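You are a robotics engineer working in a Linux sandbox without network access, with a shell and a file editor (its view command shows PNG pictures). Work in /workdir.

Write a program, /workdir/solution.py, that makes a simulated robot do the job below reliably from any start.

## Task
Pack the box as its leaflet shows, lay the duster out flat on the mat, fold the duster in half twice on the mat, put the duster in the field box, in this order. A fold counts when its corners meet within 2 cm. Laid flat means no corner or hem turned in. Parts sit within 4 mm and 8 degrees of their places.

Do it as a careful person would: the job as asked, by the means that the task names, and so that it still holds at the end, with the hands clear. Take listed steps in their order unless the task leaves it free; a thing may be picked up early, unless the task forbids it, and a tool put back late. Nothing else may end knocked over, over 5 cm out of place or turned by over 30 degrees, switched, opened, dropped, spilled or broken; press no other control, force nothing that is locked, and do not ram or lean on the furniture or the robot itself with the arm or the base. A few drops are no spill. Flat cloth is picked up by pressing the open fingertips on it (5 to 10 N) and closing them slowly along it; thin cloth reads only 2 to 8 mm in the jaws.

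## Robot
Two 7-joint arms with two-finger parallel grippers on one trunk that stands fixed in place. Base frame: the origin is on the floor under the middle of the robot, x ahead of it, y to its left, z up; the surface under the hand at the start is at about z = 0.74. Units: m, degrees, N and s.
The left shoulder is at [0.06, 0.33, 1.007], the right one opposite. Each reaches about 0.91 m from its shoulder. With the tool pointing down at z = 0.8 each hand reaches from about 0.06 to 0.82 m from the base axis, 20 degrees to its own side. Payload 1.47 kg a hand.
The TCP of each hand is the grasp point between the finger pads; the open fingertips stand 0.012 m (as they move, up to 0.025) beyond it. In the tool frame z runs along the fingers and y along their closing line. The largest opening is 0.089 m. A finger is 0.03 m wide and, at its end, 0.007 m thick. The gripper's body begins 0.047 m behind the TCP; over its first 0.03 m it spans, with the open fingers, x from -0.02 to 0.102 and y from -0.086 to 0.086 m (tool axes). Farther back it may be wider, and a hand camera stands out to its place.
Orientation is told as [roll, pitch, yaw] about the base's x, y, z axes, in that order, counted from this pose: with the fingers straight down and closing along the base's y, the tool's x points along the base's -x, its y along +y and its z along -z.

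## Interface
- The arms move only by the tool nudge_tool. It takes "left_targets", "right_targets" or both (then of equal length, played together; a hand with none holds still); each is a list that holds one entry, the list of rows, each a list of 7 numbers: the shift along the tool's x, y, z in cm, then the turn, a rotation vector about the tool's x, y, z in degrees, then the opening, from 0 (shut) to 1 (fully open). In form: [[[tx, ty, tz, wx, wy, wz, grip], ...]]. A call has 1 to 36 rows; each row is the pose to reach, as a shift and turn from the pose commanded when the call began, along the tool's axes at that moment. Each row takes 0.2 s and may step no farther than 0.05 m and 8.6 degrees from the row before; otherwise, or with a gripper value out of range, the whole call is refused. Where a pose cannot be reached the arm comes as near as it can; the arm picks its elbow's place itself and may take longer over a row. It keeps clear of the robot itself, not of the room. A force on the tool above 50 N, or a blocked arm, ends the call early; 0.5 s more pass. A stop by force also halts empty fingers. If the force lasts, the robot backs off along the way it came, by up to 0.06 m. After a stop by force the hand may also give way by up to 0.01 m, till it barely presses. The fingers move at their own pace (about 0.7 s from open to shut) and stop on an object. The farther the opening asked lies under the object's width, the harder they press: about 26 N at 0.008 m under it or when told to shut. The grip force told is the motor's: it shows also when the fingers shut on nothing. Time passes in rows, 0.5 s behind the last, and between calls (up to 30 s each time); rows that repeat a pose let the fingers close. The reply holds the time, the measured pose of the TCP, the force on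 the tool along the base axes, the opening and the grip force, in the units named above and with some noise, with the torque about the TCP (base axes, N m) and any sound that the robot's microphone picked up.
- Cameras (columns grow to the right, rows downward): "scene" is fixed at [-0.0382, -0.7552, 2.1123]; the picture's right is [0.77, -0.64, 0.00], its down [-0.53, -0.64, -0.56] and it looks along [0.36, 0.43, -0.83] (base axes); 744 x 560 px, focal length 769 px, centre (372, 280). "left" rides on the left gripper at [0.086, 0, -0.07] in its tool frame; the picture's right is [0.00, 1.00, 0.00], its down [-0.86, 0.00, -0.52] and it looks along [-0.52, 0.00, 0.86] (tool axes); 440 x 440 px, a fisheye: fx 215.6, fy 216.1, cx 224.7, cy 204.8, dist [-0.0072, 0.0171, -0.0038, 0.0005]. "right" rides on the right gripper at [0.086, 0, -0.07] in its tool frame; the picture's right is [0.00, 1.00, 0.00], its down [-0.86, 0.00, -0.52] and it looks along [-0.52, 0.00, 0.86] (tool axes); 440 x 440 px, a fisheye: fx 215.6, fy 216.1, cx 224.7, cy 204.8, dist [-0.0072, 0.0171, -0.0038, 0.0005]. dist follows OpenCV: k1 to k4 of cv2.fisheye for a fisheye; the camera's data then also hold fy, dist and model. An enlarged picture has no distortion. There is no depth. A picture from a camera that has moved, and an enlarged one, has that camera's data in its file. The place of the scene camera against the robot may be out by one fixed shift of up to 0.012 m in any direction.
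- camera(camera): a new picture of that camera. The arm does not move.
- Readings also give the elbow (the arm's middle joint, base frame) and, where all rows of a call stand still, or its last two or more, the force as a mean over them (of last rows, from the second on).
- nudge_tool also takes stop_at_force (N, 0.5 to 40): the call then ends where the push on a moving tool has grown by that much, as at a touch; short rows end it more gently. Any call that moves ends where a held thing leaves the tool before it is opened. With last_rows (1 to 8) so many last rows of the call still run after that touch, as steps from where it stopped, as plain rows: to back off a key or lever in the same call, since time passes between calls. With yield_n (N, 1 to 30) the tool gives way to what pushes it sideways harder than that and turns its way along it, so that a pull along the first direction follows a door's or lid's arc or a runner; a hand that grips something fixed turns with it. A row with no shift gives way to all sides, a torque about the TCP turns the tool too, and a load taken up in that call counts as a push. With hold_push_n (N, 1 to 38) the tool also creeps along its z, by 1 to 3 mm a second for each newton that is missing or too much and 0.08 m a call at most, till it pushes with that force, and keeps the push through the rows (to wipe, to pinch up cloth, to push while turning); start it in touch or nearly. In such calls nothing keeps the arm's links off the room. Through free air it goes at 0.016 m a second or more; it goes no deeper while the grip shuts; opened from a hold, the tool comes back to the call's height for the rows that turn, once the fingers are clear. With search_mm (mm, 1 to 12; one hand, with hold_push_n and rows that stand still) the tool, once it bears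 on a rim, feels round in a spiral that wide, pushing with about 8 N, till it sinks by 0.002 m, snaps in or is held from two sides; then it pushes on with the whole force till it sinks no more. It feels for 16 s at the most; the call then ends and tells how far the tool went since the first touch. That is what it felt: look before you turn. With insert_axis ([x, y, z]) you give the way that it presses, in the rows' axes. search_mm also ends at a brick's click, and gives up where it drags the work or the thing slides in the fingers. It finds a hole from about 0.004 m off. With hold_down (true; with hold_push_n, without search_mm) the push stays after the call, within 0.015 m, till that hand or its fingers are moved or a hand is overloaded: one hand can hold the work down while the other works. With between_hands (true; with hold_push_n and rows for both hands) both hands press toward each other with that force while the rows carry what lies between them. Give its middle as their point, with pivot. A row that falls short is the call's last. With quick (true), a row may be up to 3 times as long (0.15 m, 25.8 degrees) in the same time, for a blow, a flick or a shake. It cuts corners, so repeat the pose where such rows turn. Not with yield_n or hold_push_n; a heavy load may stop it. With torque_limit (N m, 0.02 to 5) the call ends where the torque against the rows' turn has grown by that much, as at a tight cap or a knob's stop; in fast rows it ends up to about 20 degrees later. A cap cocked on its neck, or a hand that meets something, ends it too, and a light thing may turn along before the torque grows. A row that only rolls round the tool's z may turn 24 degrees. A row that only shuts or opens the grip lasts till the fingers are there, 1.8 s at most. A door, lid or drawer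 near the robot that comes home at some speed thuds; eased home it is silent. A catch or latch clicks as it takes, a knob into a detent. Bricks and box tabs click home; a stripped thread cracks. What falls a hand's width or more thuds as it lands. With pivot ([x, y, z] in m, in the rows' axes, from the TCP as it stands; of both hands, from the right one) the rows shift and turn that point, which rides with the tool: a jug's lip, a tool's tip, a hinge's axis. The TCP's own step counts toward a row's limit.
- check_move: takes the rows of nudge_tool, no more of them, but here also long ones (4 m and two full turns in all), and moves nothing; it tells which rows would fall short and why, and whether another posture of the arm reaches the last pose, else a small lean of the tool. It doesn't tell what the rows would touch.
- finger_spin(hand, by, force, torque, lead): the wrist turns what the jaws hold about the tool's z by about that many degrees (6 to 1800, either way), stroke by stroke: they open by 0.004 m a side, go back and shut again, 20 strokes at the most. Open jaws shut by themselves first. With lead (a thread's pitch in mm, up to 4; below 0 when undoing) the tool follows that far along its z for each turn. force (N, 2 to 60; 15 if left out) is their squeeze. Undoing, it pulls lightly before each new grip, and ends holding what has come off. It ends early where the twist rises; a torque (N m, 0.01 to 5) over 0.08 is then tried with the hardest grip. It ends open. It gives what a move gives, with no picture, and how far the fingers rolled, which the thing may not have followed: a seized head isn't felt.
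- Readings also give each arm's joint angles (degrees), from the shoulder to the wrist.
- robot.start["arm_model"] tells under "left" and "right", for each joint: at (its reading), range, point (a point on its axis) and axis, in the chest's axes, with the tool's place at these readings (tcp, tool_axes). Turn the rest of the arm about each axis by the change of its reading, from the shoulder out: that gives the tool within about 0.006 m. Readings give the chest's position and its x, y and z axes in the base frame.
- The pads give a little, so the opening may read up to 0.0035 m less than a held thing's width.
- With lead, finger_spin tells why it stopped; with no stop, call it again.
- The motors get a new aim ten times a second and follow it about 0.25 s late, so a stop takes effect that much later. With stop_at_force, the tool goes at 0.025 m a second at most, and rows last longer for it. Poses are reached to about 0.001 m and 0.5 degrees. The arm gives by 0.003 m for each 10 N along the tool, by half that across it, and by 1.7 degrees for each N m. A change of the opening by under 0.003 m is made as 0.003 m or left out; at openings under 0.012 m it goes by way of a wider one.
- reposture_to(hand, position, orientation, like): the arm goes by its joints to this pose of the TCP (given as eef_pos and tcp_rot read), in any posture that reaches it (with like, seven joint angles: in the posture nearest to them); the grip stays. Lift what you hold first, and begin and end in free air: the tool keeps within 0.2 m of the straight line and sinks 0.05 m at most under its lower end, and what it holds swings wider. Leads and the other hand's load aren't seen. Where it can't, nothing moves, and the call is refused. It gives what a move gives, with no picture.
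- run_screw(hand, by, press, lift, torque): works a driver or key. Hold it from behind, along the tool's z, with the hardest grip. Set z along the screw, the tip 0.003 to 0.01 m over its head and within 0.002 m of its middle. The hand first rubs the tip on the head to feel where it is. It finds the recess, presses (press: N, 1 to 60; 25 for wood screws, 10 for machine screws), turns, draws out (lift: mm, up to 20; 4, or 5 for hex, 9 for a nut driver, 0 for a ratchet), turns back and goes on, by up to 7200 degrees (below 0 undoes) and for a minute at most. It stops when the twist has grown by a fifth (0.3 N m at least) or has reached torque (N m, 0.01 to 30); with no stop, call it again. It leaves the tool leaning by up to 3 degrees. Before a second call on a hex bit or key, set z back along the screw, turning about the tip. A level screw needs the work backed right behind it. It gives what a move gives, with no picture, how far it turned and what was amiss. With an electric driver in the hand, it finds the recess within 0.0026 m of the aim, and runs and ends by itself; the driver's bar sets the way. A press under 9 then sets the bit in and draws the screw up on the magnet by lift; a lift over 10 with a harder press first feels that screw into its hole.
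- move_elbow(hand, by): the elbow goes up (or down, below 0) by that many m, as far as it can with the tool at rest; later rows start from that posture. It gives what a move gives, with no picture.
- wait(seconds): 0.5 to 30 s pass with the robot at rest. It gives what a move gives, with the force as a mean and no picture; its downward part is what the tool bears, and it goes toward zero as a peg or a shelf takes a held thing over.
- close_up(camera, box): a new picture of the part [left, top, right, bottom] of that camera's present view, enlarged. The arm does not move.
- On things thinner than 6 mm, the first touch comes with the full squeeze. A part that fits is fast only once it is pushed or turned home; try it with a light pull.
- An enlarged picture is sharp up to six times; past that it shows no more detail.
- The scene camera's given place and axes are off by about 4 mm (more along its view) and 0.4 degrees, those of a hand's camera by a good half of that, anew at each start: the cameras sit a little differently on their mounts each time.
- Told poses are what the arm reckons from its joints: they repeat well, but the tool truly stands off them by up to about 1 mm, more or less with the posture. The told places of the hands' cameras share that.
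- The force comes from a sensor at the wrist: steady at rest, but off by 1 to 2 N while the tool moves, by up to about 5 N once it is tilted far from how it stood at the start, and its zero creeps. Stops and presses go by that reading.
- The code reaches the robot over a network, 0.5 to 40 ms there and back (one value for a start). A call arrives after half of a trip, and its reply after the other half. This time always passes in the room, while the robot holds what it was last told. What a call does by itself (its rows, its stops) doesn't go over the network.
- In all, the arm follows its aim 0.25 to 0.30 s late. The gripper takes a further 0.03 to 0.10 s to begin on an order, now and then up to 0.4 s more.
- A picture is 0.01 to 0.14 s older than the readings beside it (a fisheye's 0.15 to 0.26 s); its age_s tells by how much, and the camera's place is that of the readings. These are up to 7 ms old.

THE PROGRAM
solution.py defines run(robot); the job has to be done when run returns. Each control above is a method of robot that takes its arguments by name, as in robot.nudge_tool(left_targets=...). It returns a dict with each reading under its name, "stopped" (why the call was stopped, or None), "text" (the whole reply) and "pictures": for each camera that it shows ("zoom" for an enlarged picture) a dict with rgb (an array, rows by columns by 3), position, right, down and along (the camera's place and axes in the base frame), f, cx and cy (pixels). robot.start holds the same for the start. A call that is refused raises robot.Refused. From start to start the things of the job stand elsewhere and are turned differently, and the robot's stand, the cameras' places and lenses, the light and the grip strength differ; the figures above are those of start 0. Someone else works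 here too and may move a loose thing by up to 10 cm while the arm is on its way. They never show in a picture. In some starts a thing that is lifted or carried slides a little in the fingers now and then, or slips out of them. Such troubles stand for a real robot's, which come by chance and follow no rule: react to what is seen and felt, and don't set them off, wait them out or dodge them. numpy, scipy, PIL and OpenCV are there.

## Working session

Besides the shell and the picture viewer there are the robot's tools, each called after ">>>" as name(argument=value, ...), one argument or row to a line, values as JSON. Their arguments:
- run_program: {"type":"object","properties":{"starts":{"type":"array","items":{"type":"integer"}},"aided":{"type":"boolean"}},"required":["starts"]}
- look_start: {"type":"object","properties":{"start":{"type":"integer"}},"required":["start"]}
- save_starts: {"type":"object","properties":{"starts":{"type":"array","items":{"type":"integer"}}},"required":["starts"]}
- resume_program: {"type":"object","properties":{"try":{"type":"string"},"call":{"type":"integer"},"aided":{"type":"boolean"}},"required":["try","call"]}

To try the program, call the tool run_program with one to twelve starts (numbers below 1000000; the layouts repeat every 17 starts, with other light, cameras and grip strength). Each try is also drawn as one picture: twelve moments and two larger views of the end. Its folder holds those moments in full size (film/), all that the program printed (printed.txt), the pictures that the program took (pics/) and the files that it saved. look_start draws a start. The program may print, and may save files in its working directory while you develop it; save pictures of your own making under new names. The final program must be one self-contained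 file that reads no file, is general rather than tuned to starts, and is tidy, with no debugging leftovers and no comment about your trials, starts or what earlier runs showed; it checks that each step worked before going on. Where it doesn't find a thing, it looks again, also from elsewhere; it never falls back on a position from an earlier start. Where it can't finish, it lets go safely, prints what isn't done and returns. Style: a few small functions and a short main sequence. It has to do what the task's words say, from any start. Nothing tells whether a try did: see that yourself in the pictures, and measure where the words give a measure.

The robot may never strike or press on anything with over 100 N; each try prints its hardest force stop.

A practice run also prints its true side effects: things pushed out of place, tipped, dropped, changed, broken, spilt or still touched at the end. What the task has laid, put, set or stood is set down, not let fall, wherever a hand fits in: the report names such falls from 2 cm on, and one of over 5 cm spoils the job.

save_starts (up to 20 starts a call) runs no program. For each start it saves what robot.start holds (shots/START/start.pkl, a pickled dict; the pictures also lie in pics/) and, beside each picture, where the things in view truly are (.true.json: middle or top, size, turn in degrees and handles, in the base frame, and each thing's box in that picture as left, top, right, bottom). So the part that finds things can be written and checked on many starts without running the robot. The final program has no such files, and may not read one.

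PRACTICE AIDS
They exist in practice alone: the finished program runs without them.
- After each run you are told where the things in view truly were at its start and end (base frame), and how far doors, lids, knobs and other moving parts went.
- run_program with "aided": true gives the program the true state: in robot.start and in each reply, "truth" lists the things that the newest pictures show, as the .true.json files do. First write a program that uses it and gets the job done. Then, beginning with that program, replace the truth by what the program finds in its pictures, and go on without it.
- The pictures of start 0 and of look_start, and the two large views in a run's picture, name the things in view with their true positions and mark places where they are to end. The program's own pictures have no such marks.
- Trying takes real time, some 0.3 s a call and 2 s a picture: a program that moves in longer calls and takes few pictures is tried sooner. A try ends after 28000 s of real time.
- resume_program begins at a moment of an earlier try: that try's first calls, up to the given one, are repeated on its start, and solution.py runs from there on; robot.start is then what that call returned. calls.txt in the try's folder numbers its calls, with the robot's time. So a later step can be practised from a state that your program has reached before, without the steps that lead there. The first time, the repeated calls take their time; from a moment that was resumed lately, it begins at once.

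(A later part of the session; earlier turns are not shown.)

View /workdir/runs/036_start4/film.png

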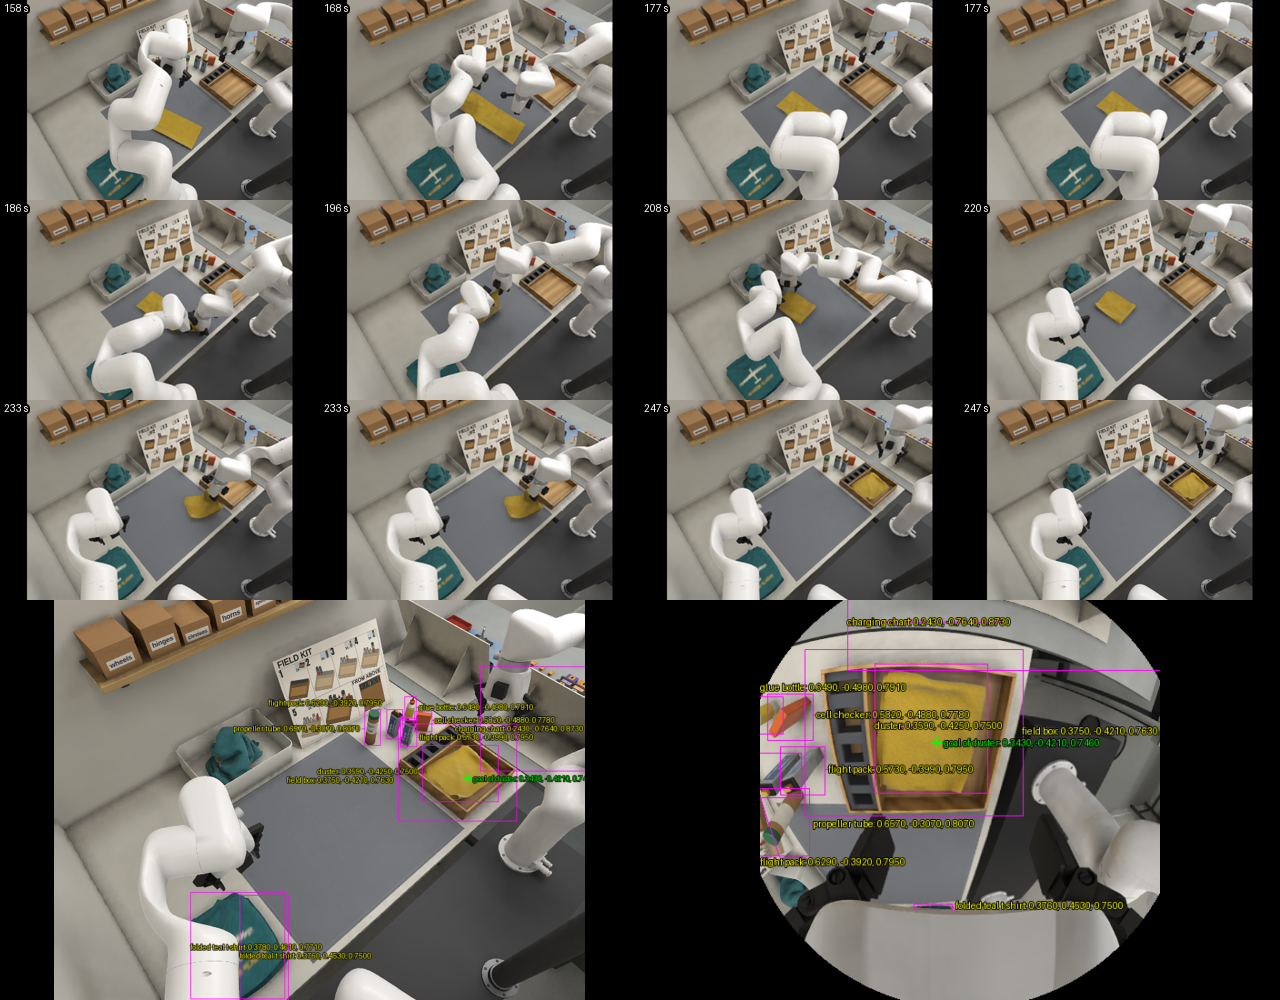

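```bash
cd /workdir; cat dev/core.py; cat dev/debug.py
```

```text
import itertools

import numpy as np
import cv2
from scipy import ndimage, optimize
from scipy.spatial.transform import Rotation as Rot

TABLE = 0.74
HANDS = ('left', 'right')
SIDE = {'left': 1, 'right': -1}
OTHER = {'left': 'right', 'right': 'left'}
SHOULDER = {'left': np.array([0.06, 0.33, 1.007]), 'right': np.array([0.06, -0.33, 1.007])}
FULL_OPEN = 0.0887
TOOL_DOWN = np.diag([-1.0, 1.0, -1.0])


class Trouble(Exception):
    """A step could not be done."""


def note(*words):
    pass


def unit(deg):
    return np.array([np.cos(np.radians(deg)), np.sin(np.radians(deg))])


def bearing(v):
    return float(np.degrees(np.arctan2(v[1], v[0])))


def wrap(deg, period=360):
    return (deg + period / 2) % period - period / 2


def dist(a, b):
    return float(np.linalg.norm(np.asarray(a) - np.asarray(b)))


def orient(yaw, lean=(0, 0)):
    """Tool axes for a yaw and a lean (degrees, the level direction in which the fingers point)."""
    tilt = Rot.from_rotvec([lean[1], -lean[0], 0], degrees=True)
    return (tilt * Rot.from_euler('z', yaw, degrees=True)).as_matrix() @ TOOL_DOWN


def azimuth(hand, p):
    return bearing(np.asarray(p[:2]) - SHOULDER[hand][:2])


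def wrist_span(hand, p, lean=(0, 0)):
    """Distance from the shoulder to the wrist; the arm is straight at 0.649 m."""
    z = orient(0, lean)[:, 2]
    w = np.asarray(p) - 0.247 * z - SHOULDER[hand]
    return np.hypot(w @ z, np.linalg.norm(w - (w @ z) * z) - 0.076)


def pose(p, yaw, lean=(0, 0), grip=0.0):
    return np.array([*p, yaw, *lean, grip], float)


def reaching(hand, p, yaw, grip=0.0):
    """A pose that leans as much as the arm needs: outward when far away, inward when high and close to the shoulder."""
    out = unit(azimuth(hand, p))
    far = next((a for a in range(0, 80, 2) if wrist_span(hand, p, out * a) < 0.63), 80)
    close = np.clip(200 * (0.38 - dist(p[:2], SHOULDER[hand][:2])), 0, 25) * np.clip((p[2] - 0.8) / 0.15, 0, 1)
    return pose(p, yaw, out * (far or -close), grip)


def wrist_turn(hand, p, yaw):
    """How far the last joint stands from its middle; it ends at about 170 degrees."""
    return abs(yaw - azimuth(hand, p) - 180)


def hull(q):
    """Level corners of the gripper's body and camera at a pose."""
    shape = np.array([[-0.025, 0.088], [0.03, 0.088], [0.105, 0.03], [0.105, -0.03], [0.03, -0.088], [-0.025, -0.088]])
    return q[:2] + shape @ [-unit(q[3]), unit(q[3] + 90)]


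class Arms:
    """Moves the hands through poses [x, y, z, yaw, lean x, lean y, grip]; yaw counts whole turns of the wrist."""

    def __init__(self, robot):
        self.robot = robot
        self.state = robot.start
        self.grip = {h: min(1.0, self.width(h) / FULL_OPEN) for h in HANDS}

    def pos(self, hand):
        return np.array(self.state[hand + '_eef_pos'], float)

    def axes(self, hand):
        return Rot.from_euler('xyz', self.state[hand + '_tcp_rot'], degrees=True).as_matrix() @ TOOL_DOWN

    def force(self, hand):
        return np.array(self.state[hand + '_force'], float)

    def width(self, hand):
        return self.state[hand + '_gripper_width']

    def now(self, hand):
        axes = self.axes(hand)
        z = axes[:, 2]
        lean = unit(bearing(z)) * np.degrees(np.arccos(np.clip(-z[2], -1, 1)))
        yaw = -bearing((orient(0, lean).T @ axes)[:, 0])
        guess = azimuth(hand, self.pos(hand)) + 180 + SIDE[hand] * self.state[hand + '_joint angles'][6]
        return pose(self.pos(hand), guess + wrap(yaw - guess), lean, self.grip[hand])

    def but(self, hand, p=None, yaw=None, lean=None, grip=None):
        """The present pose with some of its parts changed."""
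        q = self.now(hand)
        for part, value in ((slice(0, 3), p), (3, yaw), (slice(4, 6), lean), (6, grip)):
            if value is not None:
                q[part] = value
        return q

    def send(self, rows, **options):
        for hand, poses in rows.items():
            p, axes = self.pos(hand), self.axes(hand)
            options[hand + '_targets'] = [[
                np.r_[axes.T @ (q[:3] - p) * 100,
                      Rot.from_matrix(axes.T @ orient(q[3], q[4:6])).as_rotvec(degrees=True),
                      np.clip(q[6], 0, 1)].tolist() for q in poses]]
            self.grip[hand] = poses[-1][6]
        self.state = self.robot.nudge_tool(**options)
        note('sent', self.state, len(poses))

    def move(self, ways, step=0.045, turn=8.0, **options):
        """Plays lists of waypoints, one list a hand, together. Tells whether all hands arrived."""
        if options.get('quick'):
            step, turn = 2 * step, 2.5 * turn
        rows = {h: [self.now(h)] for h in ways}
        for k in range(max(len(w) for w in ways.values())):
            legs = {h: (rows[h][-1], w[min(k, len(w) - 1)]) for h, w in ways.items()}
            n = max(max(dist(a[:3], b[:3]) / step, np.linalg.norm(a[3:6] - b[3:6]) / turn * 1.05, 1) for a, b in legs.values())
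            n = int(np.ceil(n))
            for h, (a, b) in legs.items():
                rows[h] += [a + (b - a) * i / n for i in range(1, n + 1)]
        rows = {h: r[1:] for h, r in rows.items()}
        while True:
            n = min(next((i for i, q in enumerate(r[:36]) if np.linalg.norm(q[3:6] - self.now(h)[3:6]) > 165), 36)
                    for h, r in rows.items())
            part = {h: r[:n] for h, r in rows.items()}
            rows = {h: r[n:] for h, r in rows.items()}
            self.send(part, **options)
            if self.state['stopped'] or any(dist(self.pos(h), r[-1][:3]) > 0.012 for h, r in part.items()):
                note('short', {h: (self.now(h), r[-1]) for h, r in part.items()})
                return False
            if not any(rows.values()):
                return True

    def picture(self, camera):
        reply = self.robot.camera(camera=camera)
        note('picture', reply)
        return reply['pictures'][camera]

    def zoom(self, camera, points):
        """An enlarged picture that just holds these points."""
        cam = lens(self, camera)
        uv = project(cam, np.asarray(points, float))
        size = np.array(cam['rgb'].shape[1::-1])
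        lo, hi = np.clip(uv.min(0), 0, size - 20), np.clip(uv.max(0), 20, size)
        reply = self.robot.close_up(camera=camera, box=[int(v) for v in (*lo, *np.maximum(hi, lo + 19))])
        note('picture', reply)
        return reply['pictures']['zoom']


def lens(arms, camera):
    """The camera's data at the present pose, good enough to aim an enlargement."""
    cam = dict(arms.robot.start['pictures'][camera])
    if camera != 'scene':
        axes = arms.axes(camera)
        cam.update(position=arms.pos(camera) + axes @ [0.086, 0, -0.07], right=axes[:, 1],
                   down=axes @ [-0.855, 0, -0.518], along=axes @ [-0.518, 0, 0.855])
    return cam


def project(pic, points):
    d = np.asarray(points, float) - pic['position']
    x, y, z = d @ pic['right'], d @ pic['down'], d @ pic['along']
    if pic.get('model') == 'fisheye':
        r = np.hypot(x, y) + 1e-12
        t = np.arctan2(r, z)
        scale = t * np.polyval([*pic['dist'][::-1], 1], t * t) / r
    else:
        scale = 1 / np.maximum(z, 1e-3)
    return np.stack([pic['cx'] + pic['f'] * scale * x, pic['cy'] + pic.get('fy', pic['f']) * scale * y], -1)


def sample(pic, points, image=None):
    """The picture's colours at a grid of points in space; black outside the picture."""
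    uv = (project(pic, points) - 0.5).astype(np.float32)
    return cv2.remap(pic['rgb'] if image is None else image, uv[..., 0], uv[..., 1], cv2.INTER_LINEAR)


class Plan:
    """A level grid; rows run along x and columns along y."""

    def __init__(self, centre, half, z=TABLE, res=0.001):
        self.res, self.origin = res, np.asarray(centre[:2]) - half
        n = np.round(2 * np.broadcast_to(half, 2) / res).astype(int)
        x, y = np.meshgrid(*(self.origin[i] + res * np.arange(n[i]) for i in (0, 1)), indexing='ij')
        self.points = np.dstack([x, y, np.full_like(x, z)])

    def xy(self, pixels):
        """Base coordinates of (column, row) pixels."""
        return self.origin + self.res * np.asarray(pixels, float)[..., ::-1]
import time as _time
np.set_printoptions(precision=3, suppress=True, linewidth=250)
_T0 = _time.time()
_LOG = open('log.txt', 'w')
def _things(r):
    t = r.get('truth')
    return [] if t is None else t['things'] if isinstance(t, dict) else t
def _find(r, name):
    return [t for t in _things(r) if t['name'] == name]
_n = [0]
def note(*w):
    if w[0] == 'sent':
        r = w[1]
        extra = [l[:150] for l in r['text'].split('\n') if not l.startswith(('time_s', 'left_', 'right_', 'chest', 'left joints allow', 'right joints allow'))]
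        s = f"  [{_time.time()-_T0:.0f}s sim {r['time_s']}] {w[2]} rows " + ' | '.join(f"{h[0]} {r[h+'_eef_pos']} {r[h+'_tcp_rot']} F {r[h+'_force']} w {r[h+'_gripper_width']} e {np.round(r[h+'_elbow'],2).tolist()} q7 {r[h+'_joint angles'][6]:.0f}" for h in HANDS) + (f'\n  NOTE {extra}' if extra else '')
    elif w[0] == 'picture':
        d = _find(w[1], 'duster')
        s = "  picture" + (f" TRUTH {d[0]['own_corners']} open {d[0]['lies_open']} top {d[0]['top_z']}" if d else '')
    else:
        s = ' '.join(str(v) for v in w)
    _LOG.write(s + '\n'); _LOG.flush()
def show(name, im):
    _n[0] += 1
    cv2.imwrite(f'dbg{_n[0]:02d}_{name}.png', im[..., ::-1] if im.ndim == 3 else im)
def resumed(robot):
    if 'left' not in (robot.start.get('pictures') or {}):
        pics = {c: robot.camera(camera=c)['pictures'][c] for c in HANDS}
        robot.start['pictures'] = pics
def jaws(arms, h, name, r=0.045):
    A = arms.axes(h); p = arms.pos(h)
    pts = [p + A @ [0, b * r, 0.015 + c * r] for b in (-1, 1) for c in (-1, 1)]
    cam = lens(arms, h); uv = project(cam, np.array([p + A @ [0, 0, 0.015]]))[0]; k = int(r / 0.12 * 216)
    reply = arms.robot.close_up(camera=h, box=[int(np.clip(v, 0, 440)) for v in (uv[0] - k, uv[1] - k, uv[0] + k, uv[1] + k)])
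    note('picture', reply)
    show(name + h[0], reply['pictures']['zoom']['rgb'])
def spot(arms, h, p, name, r=0.05):
    pic = arms.zoom(h, [[p[0] + a * r, p[1] + b * r, TABLE] for a in (-1, 1) for b in (-1, 1)])
    show(name + h[0], pic['rgb'])
def draw(o, marks=(), rect=None):
    im = o.image.copy()
    px = lambda p: tuple(int(v) for v in ((np.asarray(p[:2]) - o.plan.origin) / o.plan.res)[::-1])
    for p in marks:
        cv2.circle(im, px(p), 7, (255, 0, 0), 2)
    if rect is not None:
        for p in rect.corners():
            cv2.circle(im, px(p), 2, (0, 0, 255), -1)
    return im[::-1, ::-1]
def variant(robot, n, salt=0):
    return int(abs(np.asarray(robot.start['pictures']['scene']['position']).sum()) * 1e4 // (1 + 6 * salt)) % n
def layout(robot):
    T = {0: [0.694, 0.086], 1: [0.592, 0.066], 2: [0.619, 0.193], 3: [0.666, 0.005], 4: [0.688, 0.021], 5: [0.691, 0.079], 6: [0.652, 0.01], 7: [0.58, 0.056], 8: [0.673, 0.103], 9: [0.575, 0.004], 10: [0.607, 0.083], 11: [0.612, 0.044], 13: [0.625, 0.031], 14: [0.607, 0.072], 15: [0.614, 0.017], 16: [0.622, 0.074]}
    c = _find(robot.start, 'duster')[0]['centre'][:2]
    return min(T, key=lambda k: dist(T[k], c))
def truth_of(arms):
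    return _find(arms.robot.close_up(camera='left', box=[0, 0, 440, 440]), 'duster') or _find(arms.robot.close_up(camera='right', box=[0, 0, 440, 440]), 'duster')
def report(d, o, rect, name):
    C = sorted(rect.corners(), key=lambda c: (c[0] < rect.centre[0], c[1] < rect.centre[1]))
    show(name, draw(o, rect=rect)[40:640, 60:660])
    T = truth_of(d.arms)
    note('REPORT', name, round(d.arms.state['time_s']), 's share', round(o.area / DUSTER.prod(), 3), 'off', round(1000 * abs(rect.outside(o.rim)).max()), 'gaps', [round(1000 * dist(c, o.nearest(c))) for c in C],
         *(('true', [round(1000 * min(dist(c, t[:2]) for t in T[0]['own_corners'])) - 6 for c in C], T[0]['lies_open'], T[0]['top_z']) if T else ()))
def meet(arms, name, rect=None):
    T = truth_of(arms)
    if T:
        C = np.array(T[0]['own_corners']); D = np.linalg.norm(C[:, None] - C, axis=2) * 1000
        note('STAGE', name, round(arms.state['time_s']), 's', *(() if rect is None else (rect.size.round(3),)), 'd', sorted(int(v) for v in D[np.triu_indices(4, 1)] if v < 200), 'top', T[0]['top_z'], 'open', T[0]['lies_open'])
        note('corners', name, C.tolist())
def side(arms, name, hands=HANDS, box=(125, 110, 325, 310)):
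    ims = []
    for h in hands:
        reply = arms.robot.close_up(camera=h, box=list(box))
        ims.append(reply['pictures']['zoom']['rgb'])
    T = _find(reply, 'duster')
    note('SIDE', name, {h: arms.width(h) for h in HANDS}, T and T[0]['own_corners'])
    show(name, np.hstack(ims))
```

```bash
cd /workdir; cat dev/see.py; cat dev/x10.py; cat dev/main_cloth.py; cat dev/mk.sh dev/go.sh dev/see1.sh dev/sum.sh dev/guard.py
```

```text
# ---------------------------------------------------------------- seeing the duster

DUSTER = np.array([0.410, 0.311])


def yellowness(rgb):
    r, g, b = cv2.split(cv2.GaussianBlur(rgb.astype(np.float32), (0, 0), 0.8))
    return np.where(g > 0.6 * r, (np.minimum(r, g) - b) / (r + g + b + 15), 0).astype(np.float32)


def largest(mask):
    labels, n = ndimage.label(mask)
    return ndimage.binary_fill_holes(labels == 1 + np.argmax(np.bincount(labels.ravel())[1:])) if n else mask


class Rect:
    """A level rectangle: its middle, the bearing of its first side, and its two side lengths."""

    def __init__(self, x, y, angle, length, width):
        self.centre, self.angle, self.size = np.array([x, y]), angle, np.array([length, width])
        self.axes = np.array([unit(angle), unit(angle + 90)])

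    def at(self, a, b):
        """The point at these shares (-1 to 1) of the half sides."""
        return self.centre + (np.array([a, b]) * self.size / 2) @ self.axes

    def outside(self, points):
        """How far the points lie outside the rim; negative inside."""
        return (abs((points - self.centre) @ self.axes.T) - self.size / 2).max(-1)

    def corners(self):
        return np.array([self.at(a, b) for a, b in ((1, 1), (-1, 1), (-1, -1), (1, -1))])


class Outline:
    """The outline of the yellow cloth in a picture, laid on a level plan."""

    def __init__(self, pic, plan, allowed=True):
        self.image = sample(pic, plan.points)
        self.plan = plan
        rough = largest(ndimage.binary_opening((sample(pic, plan.points, yellowness(pic['rgb'])) > 0.13) & allowed, iterations=2))
        if rough.sum() * plan.res ** 2 < 0.003:
            raise Trouble('the duster is not in sight')
        tint = self.image.astype(np.float32) @ np.float32([0.5, 0.5, -1])
        core = ndimage.binary_erosion(rough, iterations=7)
        level = cv2.GaussianBlur(tint * core, (0, 0), 10) / (cv2.GaussianBlur(np.float32(core), (0, 0), 10) + 1e-6)
        self.mask = largest(core | rough & (tint > 0.5 * level))
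        self.area = self.mask.sum() * plan.res ** 2
        self.centre = plan.xy(np.argwhere(self.mask).mean(0)[::-1])
        raw = max(cv2.findContours(self.mask.astype(np.uint8), cv2.RETR_EXTERNAL, cv2.CHAIN_APPROX_NONE)[0], key=len)
        raw = ndimage.gaussian_filter1d(plan.xy(raw[:, 0]), 1.5, axis=0, mode='wrap')
        arc = np.r_[0, np.cumsum(np.linalg.norm(np.diff(raw, axis=0), axis=1))]
        self.rim = np.stack([np.interp(np.arange(0, arc[-1], 0.001), arc, raw[:, i]) for i in (0, 1)], 1)
        if cv2.contourArea(np.float32(self.rim), oriented=True) < 0:
            self.rim = self.rim[::-1]

    def nearest(self, p):
        return self.rim[np.argmin(np.linalg.norm(self.rim - p, axis=1))]

    def tips(self, span=30, widest=135):
        """Convex bends of the outline as (point, inward bearing, angle), sharpest first."""
        ahead, behind = (np.roll(self.rim, -k, 0) - self.rim for k in (span, -span))
        first = np.degrees(np.arctan2(ahead[:, 1], ahead[:, 0]))
        angle = (np.degrees(np.arctan2(behind[:, 1], behind[:, 0])) - first) % 360
        peaks = np.flatnonzero((angle == ndimage.minimum_filter1d(angle, span + 1, mode='wrap')) & (angle < widest))
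        return [(self.rim[i], first[i] + angle[i] / 2, angle[i]) for i in sorted(peaks, key=lambda i: angle[i])]

    def sides(self):
        """Pairs of tips that may end a side of the cloth, as (flaw, first tip, second tip, full length), counterclockwise."""
        tips = [(np.argmin(np.linalg.norm(self.rim - p, axis=1)), p, angle) for p, _, angle in self.tips(widest=150)]
        for (i, p, a), (j, q, b) in itertools.permutations(tips, 2):
            bow = (np.roll(self.rim, -i, 0)[:(j - i) % len(self.rim)] - p) @ unit(bearing(q - p) - 90)
            if 0.24 < dist(p, q) < 0.44 and bow.max() < 0.06:
                length = DUSTER[int(dist(p, q) < 0.335)]
                yield abs(dist(p, q) - length) + 0.5 * bow.max() - 0.3 * bow.min() + 0.0006 * (abs(a - 92) + abs(b - 92)), p, q, length

    def fit(self, size, free=False):
        """The rectangle of this size (if free: of about this size) that the most of the outline follows."""
        rim, trials = self.rim[::4], []
        for angle in range(0, 180, 2):
            axes = np.array([unit(angle), unit(angle + 90)])
            lo, hi = np.percentile(rim @ axes.T, [4, 96], axis=0) + [size / 2, -size / 2]
            trials += [[*(np.array([a, b]) @ axes), angle, *size] for a in (lo[0], hi[0]) for b in (lo[1], hi[1])]
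        start = min(trials, key=lambda t: abs(np.clip(Rect(*t).outside(rim), -0.015, 0.04)).mean())
        n = 5 if free else 3
        best = optimize.least_squares(lambda v: Rect(*v, *start[n:]).outside(rim), start[:n], loss='cauchy',
                                      f_scale=0.003, x_scale=[1, 1, 200, 1, 1][:n]).x
        return Rect(*best, *start[n:])

    def corner_gaps(self, rect):
        return np.array([dist(c, self.nearest(c)) for c in rect.corners()])


CAP = 999
def aim(point, yaw, lean=(0, 0), grip=0.0, offset=(0, 0)):
    """The pose that puts the fingertips (or a point this far beside their middle, in tool axes) at a point."""
    return pose(np.asarray(point) - orient(yaw, lean) @ [*offset, 0.024 - retreat(grip)], yaw, lean, grip)


def fold2(d, rect, pin, ryaw, slide, delta, alpha):
    arms = d.arms
    along = wrap(rect.angle, 180)
    strip = Rect(*rect.centre, along, *rect.size)
    L, W = strip.size
    at = lambda u, v, z=0: np.array([*(strip.at(-1, -1) + [u, v] @ strip.axes), TABLE + z])
    way = lambda deg, n=1: n * unit(along + deg)
    note('SIDE T', at(0, 0), 'K', at(0, W), 'along', along, 'far', at(L, 0))
    G, P = np.array([0.008, W]) + 0.03 * unit(delta - 90), np.array(pin)
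    left = Nip(at(*G)[:2], along + delta - 90, along + 180 + delta, 0.5, True)
    d.touch({'left': left.at(0)}, 6)
    d.rub({'left': left}, np.r_[np.linspace(0.1, 1, 10), 1], 6)
    b, n = unit(alpha), unit(alpha + 90)
    foot, r = P + b * ((G - P) @ b), (G - P) @ n
    def arc(a, more=0, far=False, z=0.004):
        u, v = foot + n * (r + more) * np.cos(np.radians(a))
        yaw = 180 + delta + (alpha - delta) * min(1, a / 90)
        if far:
            u, yaw = L - u, min(540 - yaw, azimuth('left', at(L - u, v)) + 332 - along)
        return aim(at(u, v, (r + more) * np.sin(np.radians(a)) + z), along + yaw, way(yaw, min(25, 5 + 0.5 * a)))
    arms.move({'left': [arc(15, -0.004), arc(30, -0.004), arc(50, -0.004)]}, step=0.02)
    arms.move({'right': [aim(at(0.01, 0.0, 0.11), along + 70, (0, 0), 0.9)]}, quick=True)
    o = d.look('right', at(0.02, 0.02), (0.07, 0.07))
    T = o.rim[np.argmin(o.rim @ way(40))]
    shift = (T - at(0, 0)[:2]) @ strip.axes.T
    note('SIDE shift', shift)
    def rq(p, z, yaw, g=0, finger=-1):
        return aim(at(*p, z), along + yaw, (0, 0), g, (0, finger * g * FULL_OPEN / 2))
    R = P - slide * unit(ryaw)
    Ps, Rs = P + shift, R + shift
    arms.move({'right': [rq(Ps, 0.05, ryaw, 0.85), rq(Ps, 0.005, ryaw, 0.85)]}, step=0.03)
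    arms.send({'right': [rq(Ps, 0.005, ryaw, 0.85)] * 4}, hold_push_n=3)
    z0 = arms.pos('right')[2] - rq(P, 0, ryaw, 0.85)[2]
    arms.move({'left': [arc(70, -0.002), arc(90, 0), arc(100, 0)]}, step=0.02)
    arms.send({'right': [rq(Ps, z0 + 0.001, ryaw, g) for g in np.r_[np.linspace(0.72, 0.16, 6), 0.16]]})
    arms.move({'right': [rq(Ps, z0 + 0.005, ryaw, 0.16), rq(Rs, z0 + 0.005, ryaw, 0.16)]}, step=0.006)
    arms.move({'right': [rq(Rs, z0 + 0.005, ryaw, 0.03), rq(Rs, z0 + 0.005, ryaw, 0)]})
    side(arms, 'shut', ['right'])
    def swing(p, a, slack, z=0.008):
        r = L / 2 - p[0] - slack
        return L / 2 + r * np.cos(np.radians(a)), p[1], z + r * np.sin(np.radians(a))
    rr = lambda a, slack, yaw: aim(at(*swing(R, a, slack)), along + yaw)
    def lq(a, slack, dv, dz, yaw, lean=30):
        u, v, z = swing(R, a, slack)
        return aim(at(u + dv * np.tan(np.radians(270 - yaw)) * 0.8, v + dv, z + dz), along + yaw, way(yaw, lean))
    d.carry({'left': [lq(135, 0.045, 0.085, 0.06, 247), lq(90, 0.025, 0.105, 0.035, 270)], 'right': [rr(135, 0.045, 72), rr(90, 0.025, 90)]}, HANDS, step=0.025)
    d.carry({'left': [lq(55, 0.02, 0.098, 0.04, 288), lq(25, 0.012, 0.085, 0.06, 293), arc(85, -0.004, True, 0.008)],
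             'right': [rr(55, 0.02, 102), rr(25, 0.012, 113), rr(0, 0, 180 - ryaw)]}, HANDS, step=0.02)
    side(arms, 'down', ['right'])
    arms.send({'right': [arms.now('right')] * 3}, hold_push_n=3)
    out = {'left': way(50), 'right': way(90 - ryaw)}
    opening = lambda h, ts: [arms.now(h) + [*(out[h] * t * FULL_OPEN / 2), -retreat(t), 0, 0, 0, t] for t in ts]
    arms.send({'right': opening('right', (0.15, 0.3, 0.45, 0.6, 0.75, 0.85, 0.85))})
    side(arms, 'opened', ['right'])
    arms.move({'left': [arc(a, -0.003, True, 0.01) for a in (60, 40, 20, 0)]}, step=0.02)
    side(arms, 'laid')
    arms.send({'left': opening('left', (0.15, 0.3, 0.45, 0.45))})
    out['right'] = way(-10)
    arms.move({h: [arms.now(h) + [*(out[h] * k), z, 0, 0, 0, 0] for k, z in ((0, 0.006), (0.022, 0.008))] for h in HANDS}, step=0.008)
    side(arms, 'over')
    arms.send({'right': [arms.now('right') - 0.008 * UP] * 8}, hold_push_n=12)
    arms.move({h: [arms.now(h) + 0.06 * UP] for h in HANDS})
    side(arms, 'off')
    return d.check_fold(strip.at(0.5, 0), DUSTER * 0.51)


def stow(d, rect, bay):
    arms = d.arms
    along = wrap(rect.angle, 180)
    p = rect.centre - (rect.size[0] / 2 - 0.006) * unit(along)
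    arms.move({'left': [d.parked('left')]}, quick=True)
    d.pinch({'right': Nip(p + 0.024 * unit(along), along, 90, 0.55, True)}, 8)
    side(arms, 'crease', ['right'])
    c = rect.centre + 0.03 * unit(along)
    watch = lambda p: arms.move({'left': [pose([p[0] + 0.08, p[1] + 0.25, 0.95], 270, (0, -25), 1)]}, quick=True)
    def snap(name):
        pic = arms.picture('left')
        show(name, pic['rgb'][60:330, 85:355])
        meet(arms, name)
    way = [pose([*(c + dist(c, arms.pos('right')[:2]) * unit(180 + a)), 0.82], 90 + a) for a in np.linspace(along, 90, 7)]
    d.carry({'right': way + [pose([bay[0], bay[1] + 0.2, 0.84], 180)]}, ['right'], step=0.025)
    watch([bay[0], bay[1] + 0.2]); snap('turned')
    d.carry({'right': [pose([bay[0], bay[1] + 0.12, 0.85], 180, (10, 0)), pose([bay[0], bay[1], 0.85], 180, (10, 0))]}, ['right'], step=0.025)
    watch([bay[0], bay[1] + 0.05]); snap('wall')
    d.carry({'right': [pose([bay[0], bay[1] - 0.06, 0.83], 180, (10, 0))]}, ['right'], step=0.015)
    snap('off')
    d.carry({'right': [pose([bay[0], bay[1] - 0.088, 0.779], 180, (10, 0))]}, ['right'], step=0.015)
    snap('in')
    d.release(['right'])
    arms.move({'left': [d.parked('left')], 'right': [d.viewpoint('right', np.array(bay), 1.0, 90)]}, quick=True)
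    show('end', arms.zoom('right', square(bay, (0.14, 0.16)))['rgb'])
    meet(arms, 'stowed')


def run(robot):
    resumed(robot)
    arms = Arms(robot)
    d = Duster(arms, [0.482, 0.024])
    r = Rect(0.4405, 0.072, 20.2, 0.416, 0.157)
    d.touch({h: Nip(r.at(0.7 * SIDE[h], -0.7), 110, 200).at(1) for h in HANDS}, 4)
    arms.send({h: [arms.now(h) + [0.006 * t * (h == 'right'), -(0.08 if h == 'left' else 0.03) * t, 0, 0, 0, 0, 0] for t in np.linspace(0.2, 1, 5)] for h in HANDS}, hold_push_n=4)
    arms.move({h: [arms.now(h) + 0.1 * UP] for h in HANDS})
    r, _ = d.measure(np.array([0.45, 0.02]), DUSTER * [1, 0.51])
    stow(d, fold2(d, r, *PARAMS), [0.343, 0.024 - 0.445])


CAP = 260
def run(robot):
    arms = Arms(robot)
    mat = np.array(_find(robot.start, 'mat')[0]['top'][:2])
    d = Duster(arms, mat)
    rect = d.second_fold(d.first_fold(d.lay_flat()))
    d.stow(rect, [0.343, mat[1] - 0.445])
    meet(arms, 'stowed')
cd /workdir; cat dev/core.py dev/debug.py dev/see.py dev/cloth.py dev/$1 dev/guard.py > solution.py; python3 -m py_compile solution.py
cd /workdir; echo "PARAMS = $2" > dev/t.py; cat dev/t.py dev/$1 > dev/x.py; bash dev/mk.sh x.py
cd /workdir; r=$(ls -d runs/* | tail -1); date; echo $r; grep -E "^SIDE|^TOUCH|^TRIAL|STAGE|NOTE|Error|Trouble" $r/log.txt | sed 's/np.float64//g' | cut -c1-250; python3 dev/flow.py "${1:-.}" ${2:-266}
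# usage: sum.sh run
for d in $(ls -d runs/$1_start* | sort -t t -k3 -n); do echo "== ${d##*start}: $(grep -E '^(FLAT|TROUBLE|STAGE|hang|widths|REPORT|HOLD|stretched)' $d/log.txt | sed -E "s/widths //; s/'left': /L/; s/'right': /R/; s/0\.00([0-9]+)/\1/g; s/FLAT\? /@F/; s/REPORT /@/; s/STAGE /@/; s/VARIANT /V/; s/share //; s/, /,/g; s/hang (0\.[0-9]{2}).*/h\1/; s/TROUBLE/!!/; s/stretched [0-9.]* /s/; s/HOLD/H/; s/[{}]//g" | tr '\n' ' ' | sed 's/@/\n  /g')"; done | cut -c1-220


_run = run
def run(robot):
    try:
        _run(robot)
    except Exception:
        import traceback
        note(traceback.format_exc())
        print('EXC', traceback.format_exc().strip().split('\n')[-1][:100])
```

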